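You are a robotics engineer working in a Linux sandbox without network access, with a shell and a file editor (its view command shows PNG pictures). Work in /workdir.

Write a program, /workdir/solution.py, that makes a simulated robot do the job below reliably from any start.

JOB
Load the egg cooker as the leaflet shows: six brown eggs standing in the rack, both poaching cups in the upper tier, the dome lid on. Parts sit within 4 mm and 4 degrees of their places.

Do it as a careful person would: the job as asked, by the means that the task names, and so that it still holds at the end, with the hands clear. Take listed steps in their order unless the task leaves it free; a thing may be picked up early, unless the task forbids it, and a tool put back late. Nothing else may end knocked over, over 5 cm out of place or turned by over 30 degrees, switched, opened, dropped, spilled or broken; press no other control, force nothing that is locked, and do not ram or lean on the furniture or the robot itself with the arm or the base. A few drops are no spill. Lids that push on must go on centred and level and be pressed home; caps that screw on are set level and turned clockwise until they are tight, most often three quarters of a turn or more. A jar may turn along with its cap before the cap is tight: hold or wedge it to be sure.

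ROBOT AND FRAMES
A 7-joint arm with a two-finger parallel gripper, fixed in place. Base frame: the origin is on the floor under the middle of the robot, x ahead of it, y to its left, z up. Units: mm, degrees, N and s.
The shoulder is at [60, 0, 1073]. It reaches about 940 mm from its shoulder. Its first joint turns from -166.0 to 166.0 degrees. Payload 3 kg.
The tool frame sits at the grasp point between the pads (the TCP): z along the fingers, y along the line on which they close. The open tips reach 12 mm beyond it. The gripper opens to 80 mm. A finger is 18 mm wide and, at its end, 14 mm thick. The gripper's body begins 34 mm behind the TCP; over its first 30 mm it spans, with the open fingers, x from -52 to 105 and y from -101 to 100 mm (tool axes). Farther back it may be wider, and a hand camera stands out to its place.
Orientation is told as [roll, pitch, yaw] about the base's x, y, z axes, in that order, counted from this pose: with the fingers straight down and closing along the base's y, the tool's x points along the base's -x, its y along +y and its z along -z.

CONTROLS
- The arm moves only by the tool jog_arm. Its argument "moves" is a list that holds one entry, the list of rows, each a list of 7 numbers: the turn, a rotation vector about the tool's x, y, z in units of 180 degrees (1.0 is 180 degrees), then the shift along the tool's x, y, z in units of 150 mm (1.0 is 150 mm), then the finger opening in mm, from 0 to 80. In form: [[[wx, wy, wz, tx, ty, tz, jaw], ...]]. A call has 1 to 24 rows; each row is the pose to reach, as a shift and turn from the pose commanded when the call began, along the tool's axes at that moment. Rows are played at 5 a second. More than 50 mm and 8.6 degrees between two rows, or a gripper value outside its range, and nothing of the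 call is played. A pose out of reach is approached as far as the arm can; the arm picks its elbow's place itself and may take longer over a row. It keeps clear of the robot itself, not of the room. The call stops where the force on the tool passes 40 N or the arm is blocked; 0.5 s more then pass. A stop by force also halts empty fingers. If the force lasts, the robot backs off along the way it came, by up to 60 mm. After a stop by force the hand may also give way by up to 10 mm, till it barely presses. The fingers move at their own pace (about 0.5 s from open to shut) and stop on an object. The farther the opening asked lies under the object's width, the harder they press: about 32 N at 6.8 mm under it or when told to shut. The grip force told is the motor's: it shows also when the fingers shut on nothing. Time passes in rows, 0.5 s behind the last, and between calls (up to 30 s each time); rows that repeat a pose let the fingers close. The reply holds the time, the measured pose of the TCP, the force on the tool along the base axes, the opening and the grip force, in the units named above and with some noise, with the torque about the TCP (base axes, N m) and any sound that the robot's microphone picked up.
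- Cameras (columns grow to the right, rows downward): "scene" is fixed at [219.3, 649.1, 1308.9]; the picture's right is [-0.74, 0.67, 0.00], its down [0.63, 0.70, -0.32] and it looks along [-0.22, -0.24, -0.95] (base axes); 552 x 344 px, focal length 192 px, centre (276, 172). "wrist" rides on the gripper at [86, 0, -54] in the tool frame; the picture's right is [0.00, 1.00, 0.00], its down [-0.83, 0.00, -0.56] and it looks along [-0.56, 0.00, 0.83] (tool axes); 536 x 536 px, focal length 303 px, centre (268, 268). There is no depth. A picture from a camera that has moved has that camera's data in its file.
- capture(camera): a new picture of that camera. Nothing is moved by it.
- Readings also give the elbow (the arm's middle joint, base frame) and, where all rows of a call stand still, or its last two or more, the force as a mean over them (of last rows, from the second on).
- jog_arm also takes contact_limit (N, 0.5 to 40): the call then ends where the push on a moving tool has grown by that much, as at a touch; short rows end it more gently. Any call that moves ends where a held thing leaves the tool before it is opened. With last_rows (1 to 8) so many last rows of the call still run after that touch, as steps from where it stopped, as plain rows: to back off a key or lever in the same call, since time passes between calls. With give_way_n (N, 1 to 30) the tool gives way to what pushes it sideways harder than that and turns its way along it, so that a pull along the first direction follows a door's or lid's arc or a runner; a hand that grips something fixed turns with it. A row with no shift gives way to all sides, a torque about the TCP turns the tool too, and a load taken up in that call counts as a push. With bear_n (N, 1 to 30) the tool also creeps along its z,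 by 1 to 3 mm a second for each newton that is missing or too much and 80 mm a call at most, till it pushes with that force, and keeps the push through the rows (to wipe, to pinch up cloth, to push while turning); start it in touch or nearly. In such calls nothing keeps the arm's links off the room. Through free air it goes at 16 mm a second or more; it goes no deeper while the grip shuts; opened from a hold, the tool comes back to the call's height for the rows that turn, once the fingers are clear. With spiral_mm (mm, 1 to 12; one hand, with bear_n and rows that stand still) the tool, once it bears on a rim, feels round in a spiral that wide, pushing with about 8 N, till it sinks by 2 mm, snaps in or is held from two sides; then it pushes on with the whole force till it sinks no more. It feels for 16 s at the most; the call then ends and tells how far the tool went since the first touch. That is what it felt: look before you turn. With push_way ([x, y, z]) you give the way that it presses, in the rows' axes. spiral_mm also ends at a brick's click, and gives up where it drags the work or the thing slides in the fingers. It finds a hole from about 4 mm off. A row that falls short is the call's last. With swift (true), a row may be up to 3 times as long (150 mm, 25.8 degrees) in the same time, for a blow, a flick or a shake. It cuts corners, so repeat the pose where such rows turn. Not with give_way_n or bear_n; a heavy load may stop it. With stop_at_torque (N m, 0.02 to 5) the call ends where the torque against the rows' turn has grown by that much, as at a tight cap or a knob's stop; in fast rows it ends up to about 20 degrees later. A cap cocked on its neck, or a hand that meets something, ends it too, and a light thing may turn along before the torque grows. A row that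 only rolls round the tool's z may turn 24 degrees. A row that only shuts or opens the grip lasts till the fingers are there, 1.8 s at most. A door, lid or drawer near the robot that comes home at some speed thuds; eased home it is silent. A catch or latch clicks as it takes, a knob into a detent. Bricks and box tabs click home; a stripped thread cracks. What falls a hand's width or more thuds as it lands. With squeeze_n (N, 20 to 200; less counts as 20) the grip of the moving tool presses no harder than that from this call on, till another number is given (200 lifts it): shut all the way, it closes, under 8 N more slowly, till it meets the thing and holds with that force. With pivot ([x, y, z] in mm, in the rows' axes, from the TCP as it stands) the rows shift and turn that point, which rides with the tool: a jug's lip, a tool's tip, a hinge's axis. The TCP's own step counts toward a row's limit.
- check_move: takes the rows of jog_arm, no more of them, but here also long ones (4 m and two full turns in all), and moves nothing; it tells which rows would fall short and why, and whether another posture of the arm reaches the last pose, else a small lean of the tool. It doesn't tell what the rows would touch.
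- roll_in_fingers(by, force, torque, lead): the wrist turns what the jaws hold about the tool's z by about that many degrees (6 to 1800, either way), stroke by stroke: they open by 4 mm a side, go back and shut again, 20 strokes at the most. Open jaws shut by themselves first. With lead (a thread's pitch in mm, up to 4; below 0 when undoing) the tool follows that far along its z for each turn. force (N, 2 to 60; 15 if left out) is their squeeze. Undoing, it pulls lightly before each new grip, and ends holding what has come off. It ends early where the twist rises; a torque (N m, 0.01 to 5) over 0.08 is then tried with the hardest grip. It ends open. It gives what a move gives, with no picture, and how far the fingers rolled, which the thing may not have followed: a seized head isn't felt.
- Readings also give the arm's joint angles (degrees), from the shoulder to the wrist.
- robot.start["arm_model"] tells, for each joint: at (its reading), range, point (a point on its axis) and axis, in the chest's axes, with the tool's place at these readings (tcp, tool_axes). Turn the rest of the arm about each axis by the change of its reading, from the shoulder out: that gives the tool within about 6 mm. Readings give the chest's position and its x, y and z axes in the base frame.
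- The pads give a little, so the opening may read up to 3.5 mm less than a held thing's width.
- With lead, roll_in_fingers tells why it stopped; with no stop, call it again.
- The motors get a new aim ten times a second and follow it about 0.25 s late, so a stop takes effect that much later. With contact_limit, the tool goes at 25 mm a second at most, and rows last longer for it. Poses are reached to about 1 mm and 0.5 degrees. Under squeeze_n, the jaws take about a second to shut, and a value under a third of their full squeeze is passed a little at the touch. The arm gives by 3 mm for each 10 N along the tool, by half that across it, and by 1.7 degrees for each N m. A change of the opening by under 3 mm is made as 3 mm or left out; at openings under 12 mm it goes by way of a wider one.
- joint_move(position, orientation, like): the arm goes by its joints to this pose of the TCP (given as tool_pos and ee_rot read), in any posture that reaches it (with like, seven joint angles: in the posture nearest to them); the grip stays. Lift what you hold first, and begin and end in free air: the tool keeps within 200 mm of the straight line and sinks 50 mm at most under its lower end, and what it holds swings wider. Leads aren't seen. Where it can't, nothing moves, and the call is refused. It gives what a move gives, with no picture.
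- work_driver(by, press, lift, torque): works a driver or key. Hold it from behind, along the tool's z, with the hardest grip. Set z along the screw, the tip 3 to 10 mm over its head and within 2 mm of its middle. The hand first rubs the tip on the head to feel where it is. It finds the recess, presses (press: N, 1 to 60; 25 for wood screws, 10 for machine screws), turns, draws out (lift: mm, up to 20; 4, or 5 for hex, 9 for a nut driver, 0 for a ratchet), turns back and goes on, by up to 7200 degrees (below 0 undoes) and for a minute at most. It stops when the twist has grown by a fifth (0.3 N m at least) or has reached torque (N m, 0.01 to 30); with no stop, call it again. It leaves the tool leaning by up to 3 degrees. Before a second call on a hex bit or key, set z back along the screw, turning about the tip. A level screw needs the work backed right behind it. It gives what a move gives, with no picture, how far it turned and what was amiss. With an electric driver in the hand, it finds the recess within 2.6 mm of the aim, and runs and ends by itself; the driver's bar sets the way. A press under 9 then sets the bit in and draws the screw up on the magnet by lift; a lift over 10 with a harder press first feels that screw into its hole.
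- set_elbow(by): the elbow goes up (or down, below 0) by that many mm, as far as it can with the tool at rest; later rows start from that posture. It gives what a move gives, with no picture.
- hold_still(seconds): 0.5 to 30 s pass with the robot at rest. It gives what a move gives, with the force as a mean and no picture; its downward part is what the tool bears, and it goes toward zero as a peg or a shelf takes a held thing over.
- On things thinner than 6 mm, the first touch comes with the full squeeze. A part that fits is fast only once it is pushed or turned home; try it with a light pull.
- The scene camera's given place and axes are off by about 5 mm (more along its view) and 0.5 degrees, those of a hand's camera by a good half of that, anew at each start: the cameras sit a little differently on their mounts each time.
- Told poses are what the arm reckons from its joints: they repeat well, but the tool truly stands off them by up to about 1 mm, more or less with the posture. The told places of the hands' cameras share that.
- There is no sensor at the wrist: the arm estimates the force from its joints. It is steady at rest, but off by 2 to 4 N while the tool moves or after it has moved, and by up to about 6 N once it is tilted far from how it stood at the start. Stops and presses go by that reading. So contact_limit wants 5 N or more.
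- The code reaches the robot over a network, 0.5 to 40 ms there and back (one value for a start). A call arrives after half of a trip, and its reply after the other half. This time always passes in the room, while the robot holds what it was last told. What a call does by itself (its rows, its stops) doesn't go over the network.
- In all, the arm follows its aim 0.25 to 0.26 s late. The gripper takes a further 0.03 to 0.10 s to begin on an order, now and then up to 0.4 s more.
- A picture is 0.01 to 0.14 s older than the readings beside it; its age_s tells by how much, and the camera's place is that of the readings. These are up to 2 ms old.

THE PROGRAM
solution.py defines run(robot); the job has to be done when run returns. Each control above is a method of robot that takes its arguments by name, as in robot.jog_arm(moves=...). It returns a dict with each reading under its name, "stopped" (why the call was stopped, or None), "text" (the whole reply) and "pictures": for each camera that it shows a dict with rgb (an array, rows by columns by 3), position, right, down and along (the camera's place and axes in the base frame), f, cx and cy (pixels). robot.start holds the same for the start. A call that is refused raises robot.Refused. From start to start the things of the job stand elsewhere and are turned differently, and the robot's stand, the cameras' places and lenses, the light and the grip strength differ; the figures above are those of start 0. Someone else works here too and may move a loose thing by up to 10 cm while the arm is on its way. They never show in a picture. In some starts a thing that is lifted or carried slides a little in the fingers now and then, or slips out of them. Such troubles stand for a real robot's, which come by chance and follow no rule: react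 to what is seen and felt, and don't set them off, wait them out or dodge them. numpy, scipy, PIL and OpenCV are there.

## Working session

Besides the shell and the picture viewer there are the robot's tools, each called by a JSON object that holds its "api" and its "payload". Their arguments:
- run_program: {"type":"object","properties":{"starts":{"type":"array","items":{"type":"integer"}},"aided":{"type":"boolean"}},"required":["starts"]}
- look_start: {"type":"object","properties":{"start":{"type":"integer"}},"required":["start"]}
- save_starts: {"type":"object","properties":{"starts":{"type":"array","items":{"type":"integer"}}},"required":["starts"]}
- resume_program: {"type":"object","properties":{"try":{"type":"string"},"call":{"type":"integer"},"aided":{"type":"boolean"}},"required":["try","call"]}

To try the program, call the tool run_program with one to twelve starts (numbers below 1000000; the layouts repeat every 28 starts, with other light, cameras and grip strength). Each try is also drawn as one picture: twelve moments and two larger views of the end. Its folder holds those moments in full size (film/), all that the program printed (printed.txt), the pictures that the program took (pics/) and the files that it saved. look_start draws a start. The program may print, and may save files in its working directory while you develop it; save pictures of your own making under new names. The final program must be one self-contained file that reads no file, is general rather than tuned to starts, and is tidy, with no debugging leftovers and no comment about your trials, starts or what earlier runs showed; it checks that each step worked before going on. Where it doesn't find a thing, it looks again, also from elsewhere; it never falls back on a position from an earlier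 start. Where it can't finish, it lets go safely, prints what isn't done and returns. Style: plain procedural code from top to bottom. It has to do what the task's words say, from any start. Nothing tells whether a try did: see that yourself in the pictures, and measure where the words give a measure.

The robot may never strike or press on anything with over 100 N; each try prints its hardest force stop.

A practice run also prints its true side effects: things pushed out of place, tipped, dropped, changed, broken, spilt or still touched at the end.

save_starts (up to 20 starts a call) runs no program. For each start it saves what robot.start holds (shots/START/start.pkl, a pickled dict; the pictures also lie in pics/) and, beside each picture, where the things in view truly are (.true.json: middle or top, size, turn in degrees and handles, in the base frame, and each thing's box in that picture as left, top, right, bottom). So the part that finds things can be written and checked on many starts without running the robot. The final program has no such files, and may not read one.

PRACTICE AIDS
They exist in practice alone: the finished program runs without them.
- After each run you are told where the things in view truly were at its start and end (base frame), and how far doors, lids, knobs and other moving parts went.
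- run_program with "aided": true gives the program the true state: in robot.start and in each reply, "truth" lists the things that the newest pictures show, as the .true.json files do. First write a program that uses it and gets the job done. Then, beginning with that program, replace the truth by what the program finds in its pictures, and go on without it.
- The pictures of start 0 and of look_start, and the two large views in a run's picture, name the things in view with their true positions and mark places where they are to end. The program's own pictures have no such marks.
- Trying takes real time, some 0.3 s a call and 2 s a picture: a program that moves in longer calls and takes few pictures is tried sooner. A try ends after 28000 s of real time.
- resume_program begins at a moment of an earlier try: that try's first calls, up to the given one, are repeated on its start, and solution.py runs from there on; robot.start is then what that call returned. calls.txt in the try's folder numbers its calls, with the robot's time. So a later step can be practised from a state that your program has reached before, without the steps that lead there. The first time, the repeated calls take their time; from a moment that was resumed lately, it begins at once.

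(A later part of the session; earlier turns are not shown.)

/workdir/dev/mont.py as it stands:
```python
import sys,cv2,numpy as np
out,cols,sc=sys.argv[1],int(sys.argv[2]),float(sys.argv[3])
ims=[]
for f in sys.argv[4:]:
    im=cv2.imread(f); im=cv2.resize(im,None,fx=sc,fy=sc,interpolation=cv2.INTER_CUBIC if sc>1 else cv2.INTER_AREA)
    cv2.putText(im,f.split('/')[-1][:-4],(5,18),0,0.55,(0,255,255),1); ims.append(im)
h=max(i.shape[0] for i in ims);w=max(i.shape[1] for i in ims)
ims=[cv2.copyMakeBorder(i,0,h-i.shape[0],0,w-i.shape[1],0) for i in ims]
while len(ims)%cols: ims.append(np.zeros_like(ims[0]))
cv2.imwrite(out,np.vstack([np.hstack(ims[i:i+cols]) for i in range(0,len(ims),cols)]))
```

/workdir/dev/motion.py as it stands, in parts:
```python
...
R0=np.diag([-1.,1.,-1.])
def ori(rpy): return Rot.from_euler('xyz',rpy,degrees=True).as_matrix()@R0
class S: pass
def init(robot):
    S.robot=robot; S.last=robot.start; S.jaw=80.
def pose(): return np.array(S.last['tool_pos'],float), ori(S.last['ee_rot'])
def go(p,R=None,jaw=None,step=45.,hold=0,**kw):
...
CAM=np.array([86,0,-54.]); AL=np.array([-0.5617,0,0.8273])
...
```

View /workdir/dev/m.png

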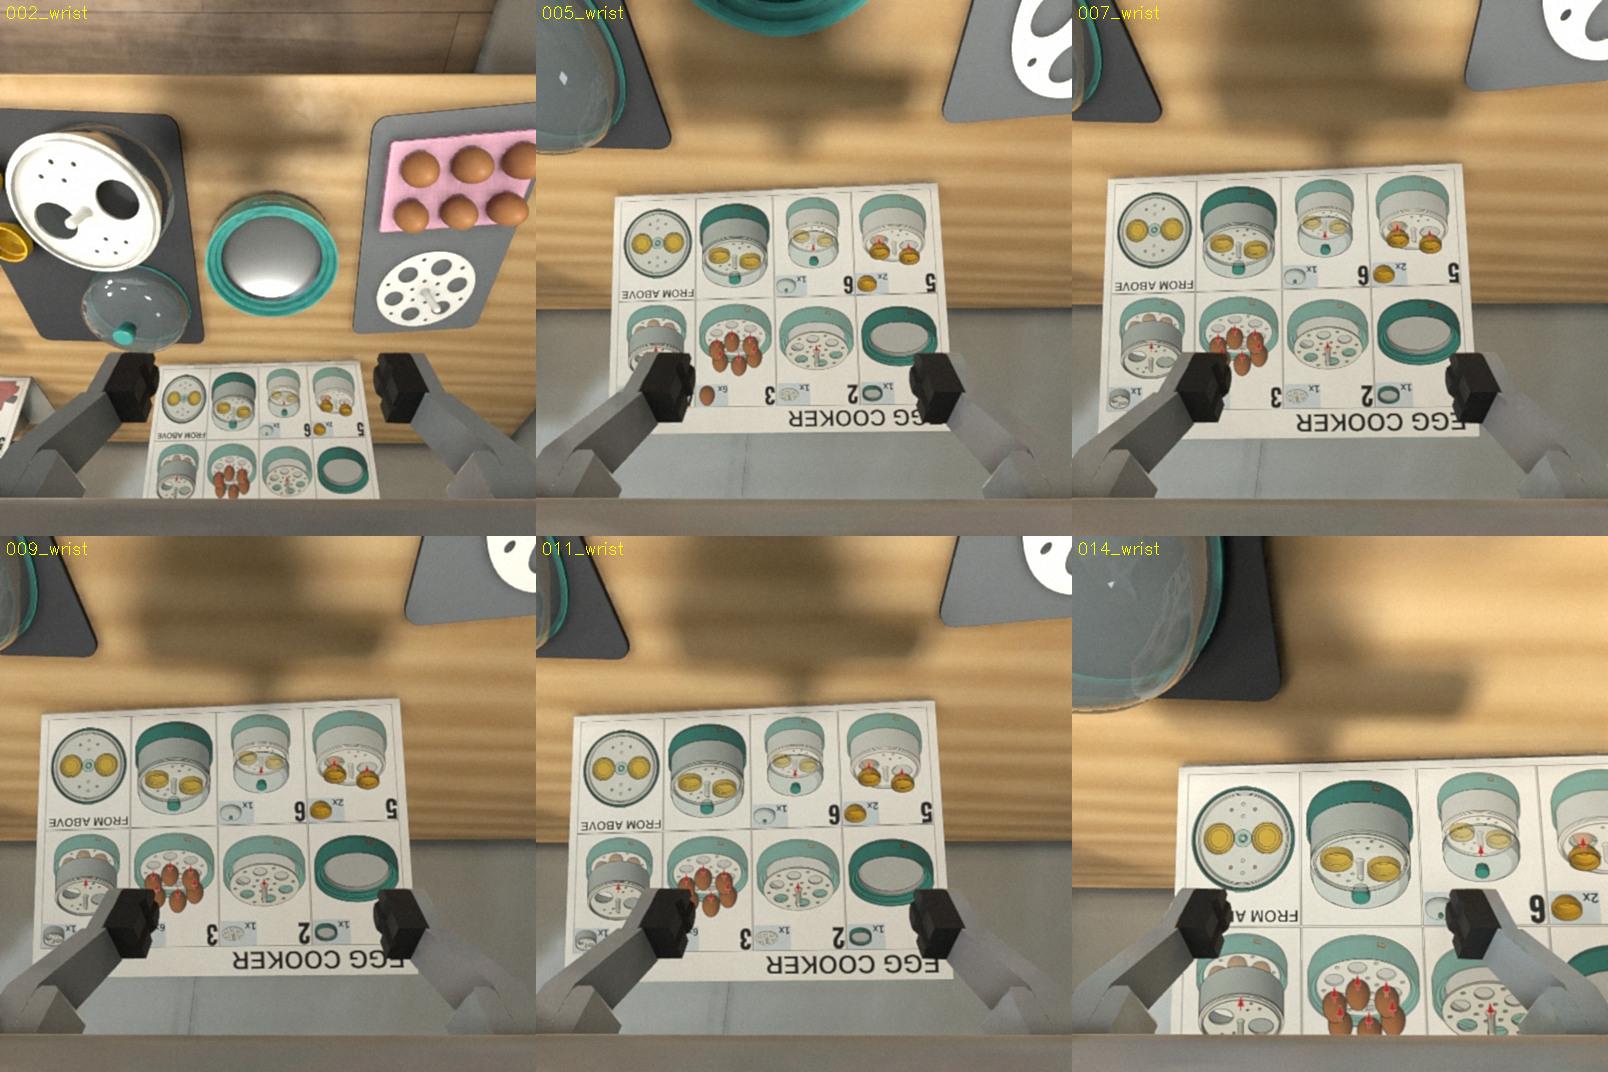

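View /workdir/dev/m2.png

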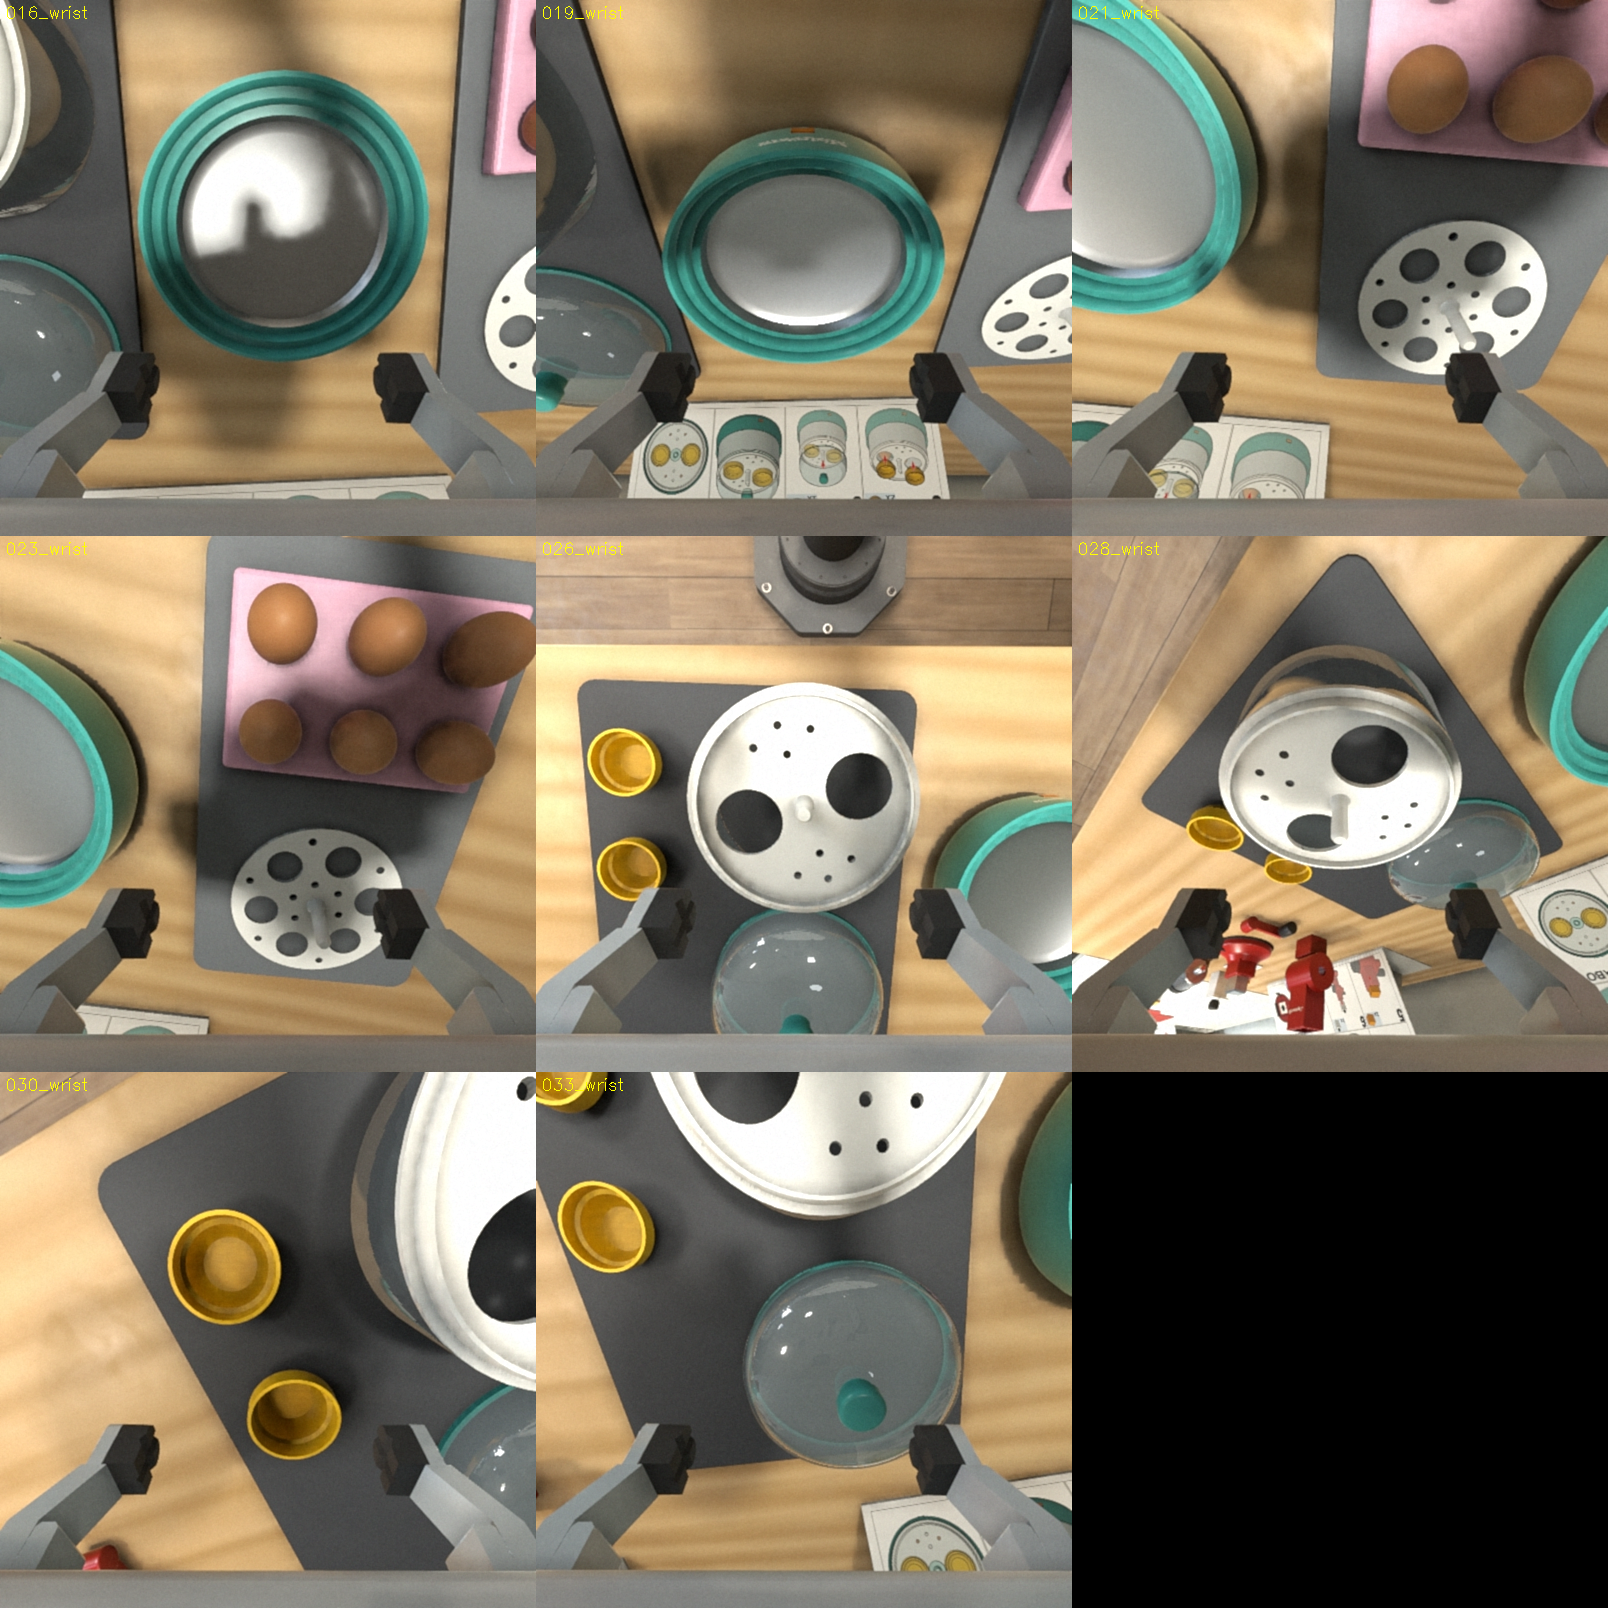

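```bash
cd /workdir; python3 -c "
import cv2,numpy as np
a=cv2.imread('runs/004_start0/pics/007_wrist.png')[150:450,20:420]
b=cv2.imread('runs/004_start0/pics/014_wrist.png')[210:510,100:500]
o=np.vstack([cv2.resize(cv2.rotate(x,cv2.ROTATE_180),None,fx=3,fy=3,interpolation=cv2.INTER_CUBIC) for x in (a,b)])
cv2.imwrite('dev/m.png',o)
"; cat runs/004_start0/calls.txt | head
```

```text
1 2.6 s jog_arm
2 2.6 s capture
3 5.3 s jog_arm
4 5.4 s capture
5 6.8 s jog_arm
6 6.9 s capture
7 7.8 s jog_arm
8 7.8 s capture
9 8.6 s jog_arm
10 8.6 s capture
```

View /workdir/dev/m.png

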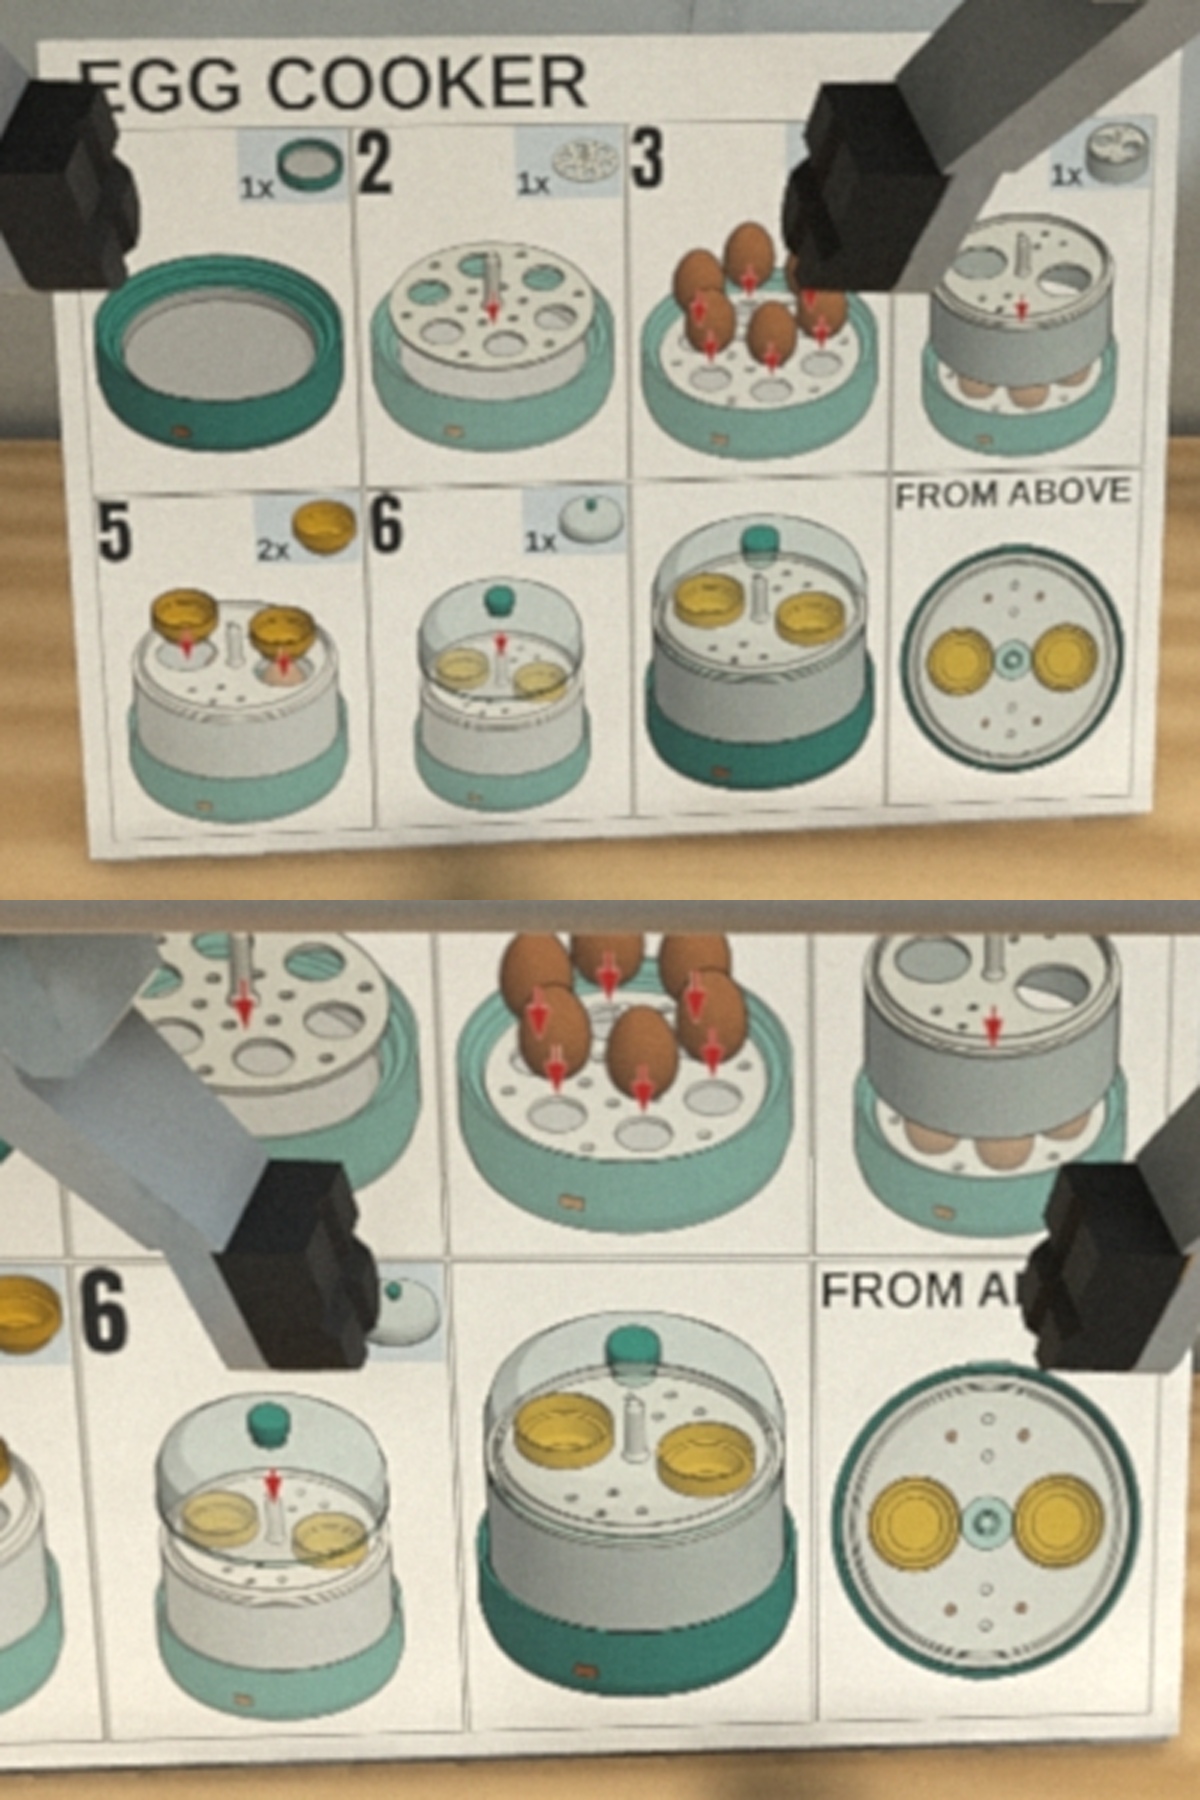

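View /workdir/runs/004_start0/film.png

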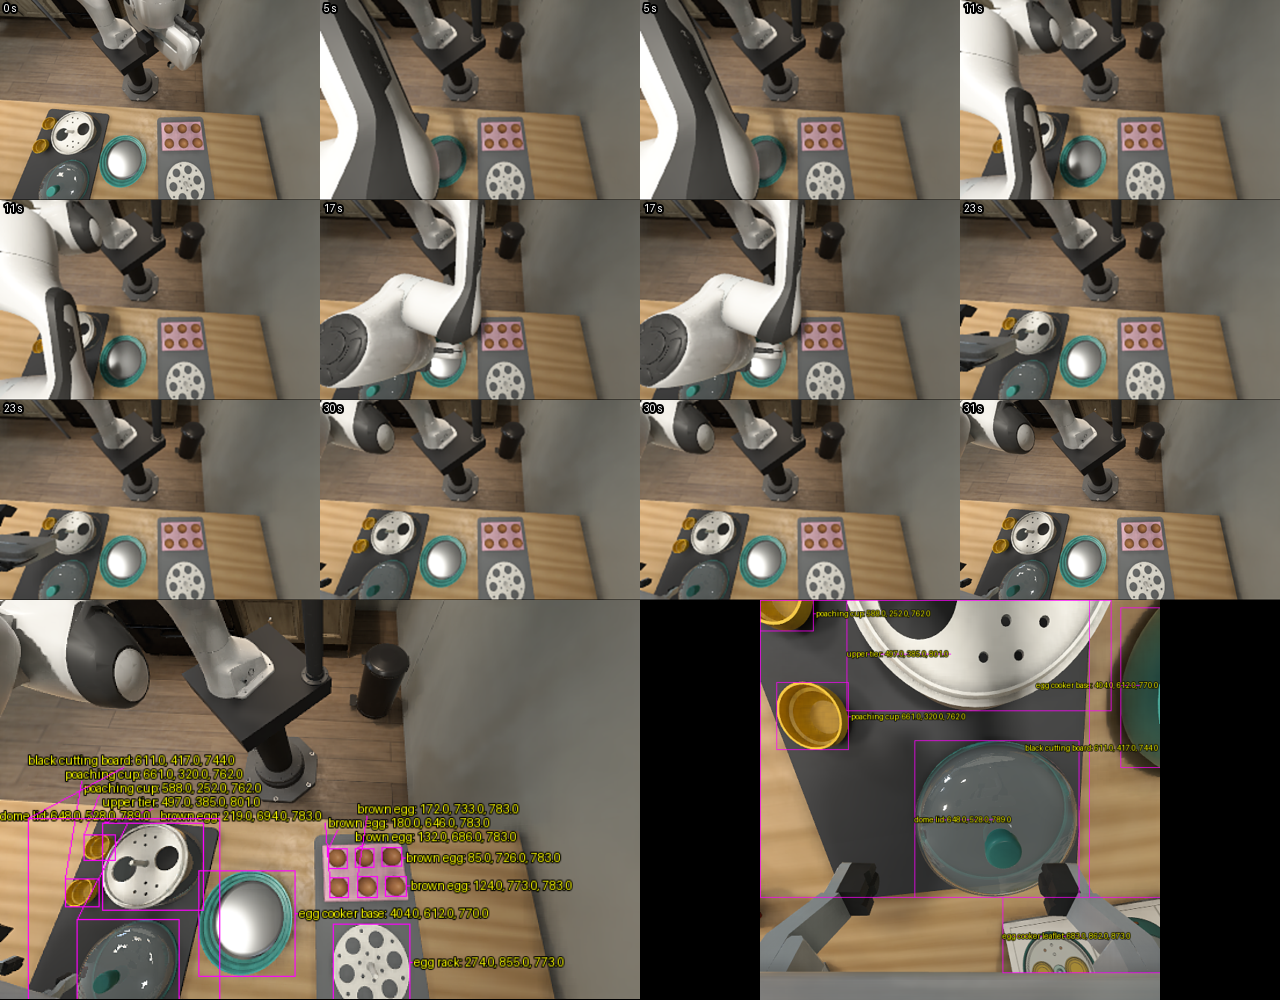

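```bash
cd /workdir; cat >> dev/motion.py <<'E'
SH=np.array([60,0,1073.])
def Rz(a): return Rot.from_euler('z',a,degrees=True).as_matrix()
def Ry(a): return Rot.from_euler('y',a,degrees=True).as_matrix()
def azim(p): return np.degrees(np.arctan2(p[1]-SH[1],p[0]-SH[0]))
def toolR(az,lean,spin): # lean outward, spin about vertical-at-zero-lean
    return Rz(az)@Ry(-lean)@Rz(spin)@R0
def stretch(p,R):
    z=R[:,2]; f=np.array(p)-207*z; d=f-SH; a=d@z; r=np.linalg.norm(d-a*z)
    return np.hypot(a,r-88)
def view(target,dist,lean,spin,**k):
    R=toolR(azim(target),lean,spin)
    p=np.array(target)-dist*(R@AL)-R@CAM
    print('stretch',stretch(p,R))
    if stretch(p,R)>716: print('skip'); return
    via(p,R); S.robot.capture(camera='wrist')
def spin_of(R,az):
    M=Rz(-az)@R@R0.T
    s=np.degrees(np.arctan2(M[1,0]-M[0,1],M[0,0]+M[1,1]))
    return (s+135)%360-135
def via(p,R):
    p0,Ra=pose()
    s0,s1=spin_of(Ra,azim(p0)),spin_of(R,azim(p))
    if abs(s0-s1)>120:
        m=(p0+p)/2; m[2]=max(m[2],950)
        go(m,toolR(azim(m),10,(s0+s1)/2))
    go(p,R)
E
cat dev/motion.py > solution.py; cat >> solution.py <<'E'
def run(robot):
    init(robot)
    go([300,500,1050],ori([0,0,45]))
    B=[404,612,790]; T=[497,385,825]; K=[274,855,760]; L=[648,528,800]; C=[624,286,770]; E=[152,710,785]
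    for a in [(B,230,0,0),(B,230,25,0),(B,230,10,-90),(B,230,10,90),(B,230,10,180),(B,200,34,180),(B,150,34,180),
              (K,200,34,180),(K,160,40,180),(K,200,45,130),(K,200,45,90),(E,220,34,180),(E,200,10,90),(E,200,10,0),(E,160,20,0),
              (T,220,0,0),(T,220,25,0),(T,220,10,-90),(T,220,10,90),(T,220,0,180),(T,180,34,180),
              (C,180,34,180),(C,180,0,180),(C,180,10,90),(C,180,10,0),(L,200,10,0),(L,200,20,90),(L,200,34,180),(L,160,34,180)]:
        view(*a)
    go([300,500,1050],toolR(60,0,90))
    for j in (60,42,20,0):
        go([300,500,1050],jaw=j,hold=3); robot.capture(camera='wrist')
E
```

```text
(no output)
```

{"api": "run_program", "payload": {"starts": [0]}}

```text
start 0: the program ran to its end; ended at 85 s after 70 calls; force stops 0; side effects: none; picture: runs/005_start0/film.png
truly, at the start (base frame, mm): egg cooker base middle [404.0, 612.0, 770.0], turned -44.0 degrees; egg rack middle [274.0, 855.0, 773.0], turned -28.0 degrees; brown egg middle [85.0, 726.0, 783.0], turned -41.0 degrees; brown egg middle [132.0, 686.0, 783.0], turned -41.0 degrees; brown egg middle [180.0, 646.0, 783.0], turned -41.0 degrees; brown egg middle [124.0, 773.0, 783.0], turned -41.0 degrees; brown egg middle [172.0, 733.0, 783.0], turned -41.0 degrees; brown egg middle [219.0, 694.0, 783.0], turned -41.0 degrees; upper tier middle [497.0, 385.0, 801.0], turned -27.0 degrees; poaching cup middle [588.0, 252.0, 762.0], turned -47.0 degrees; poaching cup middle [661.0, 320.0, 762.0], turned -47.0 degrees; dome lid middle [648.0, 528.0, 789.0], turned -47.0 degrees; pink egg holder middle [152.0, 710.0, 756.0], turned -40.0 degrees
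truly, at the end (base frame, mm): egg cooker base middle [404.0, 612.0, 770.0], turned -44.0 degrees; egg rack middle [274.0, 855.0, 773.0], turned -28.0 degrees; brown egg middle [85.0, 726.0, 783.0], turned -41.0 degrees; brown egg middle [132.0, 686.0, 783.0], turned -41.0 degrees; brown egg middle [180.0, 646.0, 783.0], turned -41.0 degrees; brown egg middle [124.0, 773.0, 783.0], turned -41.0 degrees; brown egg middle [172.0, 733.0, 783.0], turned -41.0 degrees; brown egg middle [219.0, 694.0, 783.0], turned -41.0 degrees; upper tier middle [497.0, 385.0, 801.0], turned -27.0 degrees; dome lid middle [648.0, 528.0, 789.0], turned -47.0 degrees; pink egg holder middle [152.0, 710.0, 756.0], turned -40.0 degrees; grey cutting board middle [216.0, 786.0, 744.0], turned -40.0 degrees; black cutting board middle [611.0, 417.0, 744.0], turned -47.0 degrees
h 539.0456878603006
go [525.2 409.8 953. ] -> [525.1, 409.9, 953.9] [-0.1, 0.1, -138.3] F [0.7, 1.6, 0.8] gap 79.9 0.1 None [39.9, 19.6, 1.6, 110.2, -0.6, 50.1, -179.9]
stretch 355.2321343320457
go [466.6 358.2 912.1] -> [465.0, 357.7, 912.1] [-0.4, 33.9, -139.3] F [0.4, 0.2, -0.3] gap 79.9 0.0 None [44.4, 11.3, -4.2, 148.5, -5.7, -13.7, -174.4]
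stretch 413.80338059815637
go [587.8 267.7 857.1] -> [588.4, 268.6, 857.6] [0.6, 34.0, -152.8] F [-1.8, -1.1, -1.4] gap 79.9 0.0 None [32.3, 25.8, -7.2, 136.9, -9.6, -16.8, -170.2]
stretch 559.4771987899595
go [637.5 292.8 864.9] -> [638.2, 292.7, 865.2] [-0.2, 0.0, -152.9] F [0.2, 0.8, 0.3] gap 79.9 0.1 None [20.7, 32.3, 6.6, 104.9, -4.8, 43.1, -177.2]
stretch 493.92047951067065
go [616.1 265.1 863.5] -> [615.4, 264.9, 863.4] [-10.1, -0.2, 116.7] F [-0.3, 0.2, -0.7] gap 79.9 0.0 None [35.3, 25.6, -9.4, 120.6, 10.1, 24.3, -98.3]
stretch 478.9843528781788
go [596.  271.8 860.8] -> [595.9, 271.9, 861.2] [-0.2, -9.8, 27.0] F [-0.7, 0.7, 0.7] gap 79.9 0.1 None [55.9, 27.1, -27.7, 122.6, 26.7, 25.5, -18.5]
stretch 622.7142980121683
go [614.3 497.7 905.2] -> [615.0, 498.1, 904.9] [0.0, -9.9, 41.8] F [0.0, 0.0, -0.1] gap 79.9 0.1 None [59.4, 42.8, -21.9, 86.2, 20.5, 44.8, -11.2]
stretch 599.1712203539088
go [637.2 482.9 904.7] -> [636.6, 482.9, 905.6] [-20.4, 0.2, 132.3] F [-0.4, 1.1, 0.5] gap 79.9 0.0 None [43.7, 38.3, -4.2, 94.6, 6.5, 26.8, -96.7]
stretch 562.7528251893938
go [617.9 500.9 907.1] -> [618.5, 500.8, 906.8] [-0.3, 33.8, -138.3] F [0.8, -0.4, -0.4] gap 79.9 0.0 None [31.3, 37.7, 9.3, 102.9, -24.4, 6.7, -161.4]
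stretch 567.1249908797778
go [617.8 500.9 867.1] -> [617.7, 501.4, 867.3] [0.3, 33.9, -138.1] F [0.3, -0.1, -0.9] gap 79.9 0.0 None [34.3, 42.0, 5.4, 101.6, -26.4, 3.0, -158.6]
go [ 300.  500. 1050.] -> [300.3, 499.3, 1049.9] [-0.2, -0.1, 150.0] F [0.2, 1.1, 0.2] gap 79.9 0.0 None [61.8, 2.2, 2.5, 119.1, 0.0, 58.5, -85.8]
go [ 300.  500. 1050.] -> [299.7, 499.8, 1049.9] [-0.2, -0.1, 150.0] F [0.0, 1.7, 0.6] gap 59.9 0.0 None [61.8, 2.2, 2.6, 119.0, 0.0, 58.6, -85.6]
go [ 300.  500. 1050.] -> [299.7, 499.8, 1049.9] [-0.2, -0.1, 150.0] F [-0.2, 1.7, 0.6] gap 41.9 0.1 None [61.8, 2.2, 2.6, 119.0, 0.0, 58.6, -85.6]
go [ 300.  500. 1050.] -> [300.7, 499.9, 1050.0] [-0.2, -0.1, 150.0] F [1.2, 1.9, -0.3] gap 20.0 0.0 None [61.8, 2.3, 2.5, 119.0, 0.0, 58.6, -85.7]
go [ 300.  500. 1050.] -> [300.0, 500.5, 1050.1] [-0.2, -0.1, 150.0] F [1.0, 1.4, -1.0] gap 0.0 24.9 None [61.8, 2.3, 2.6, 118.9, 0.0, 58.6, -85.6]
```

```bash
cd /workdir; grep -n -B1 skip runs/005_start0/printed.txt; ls runs/005_start0/pics/*wrist.png | wc -l;  python3 dev/mont.py dev/m.png 4 0.8 $(ls runs/005_start0/pics/*wrist.png | sed -n 2,17p);python3 dev/mont.py dev/m2.png 4 0.8 $(ls runs/005_start0/pics/*wrist.png | sed -n 18,40p)
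```

```text
34
```

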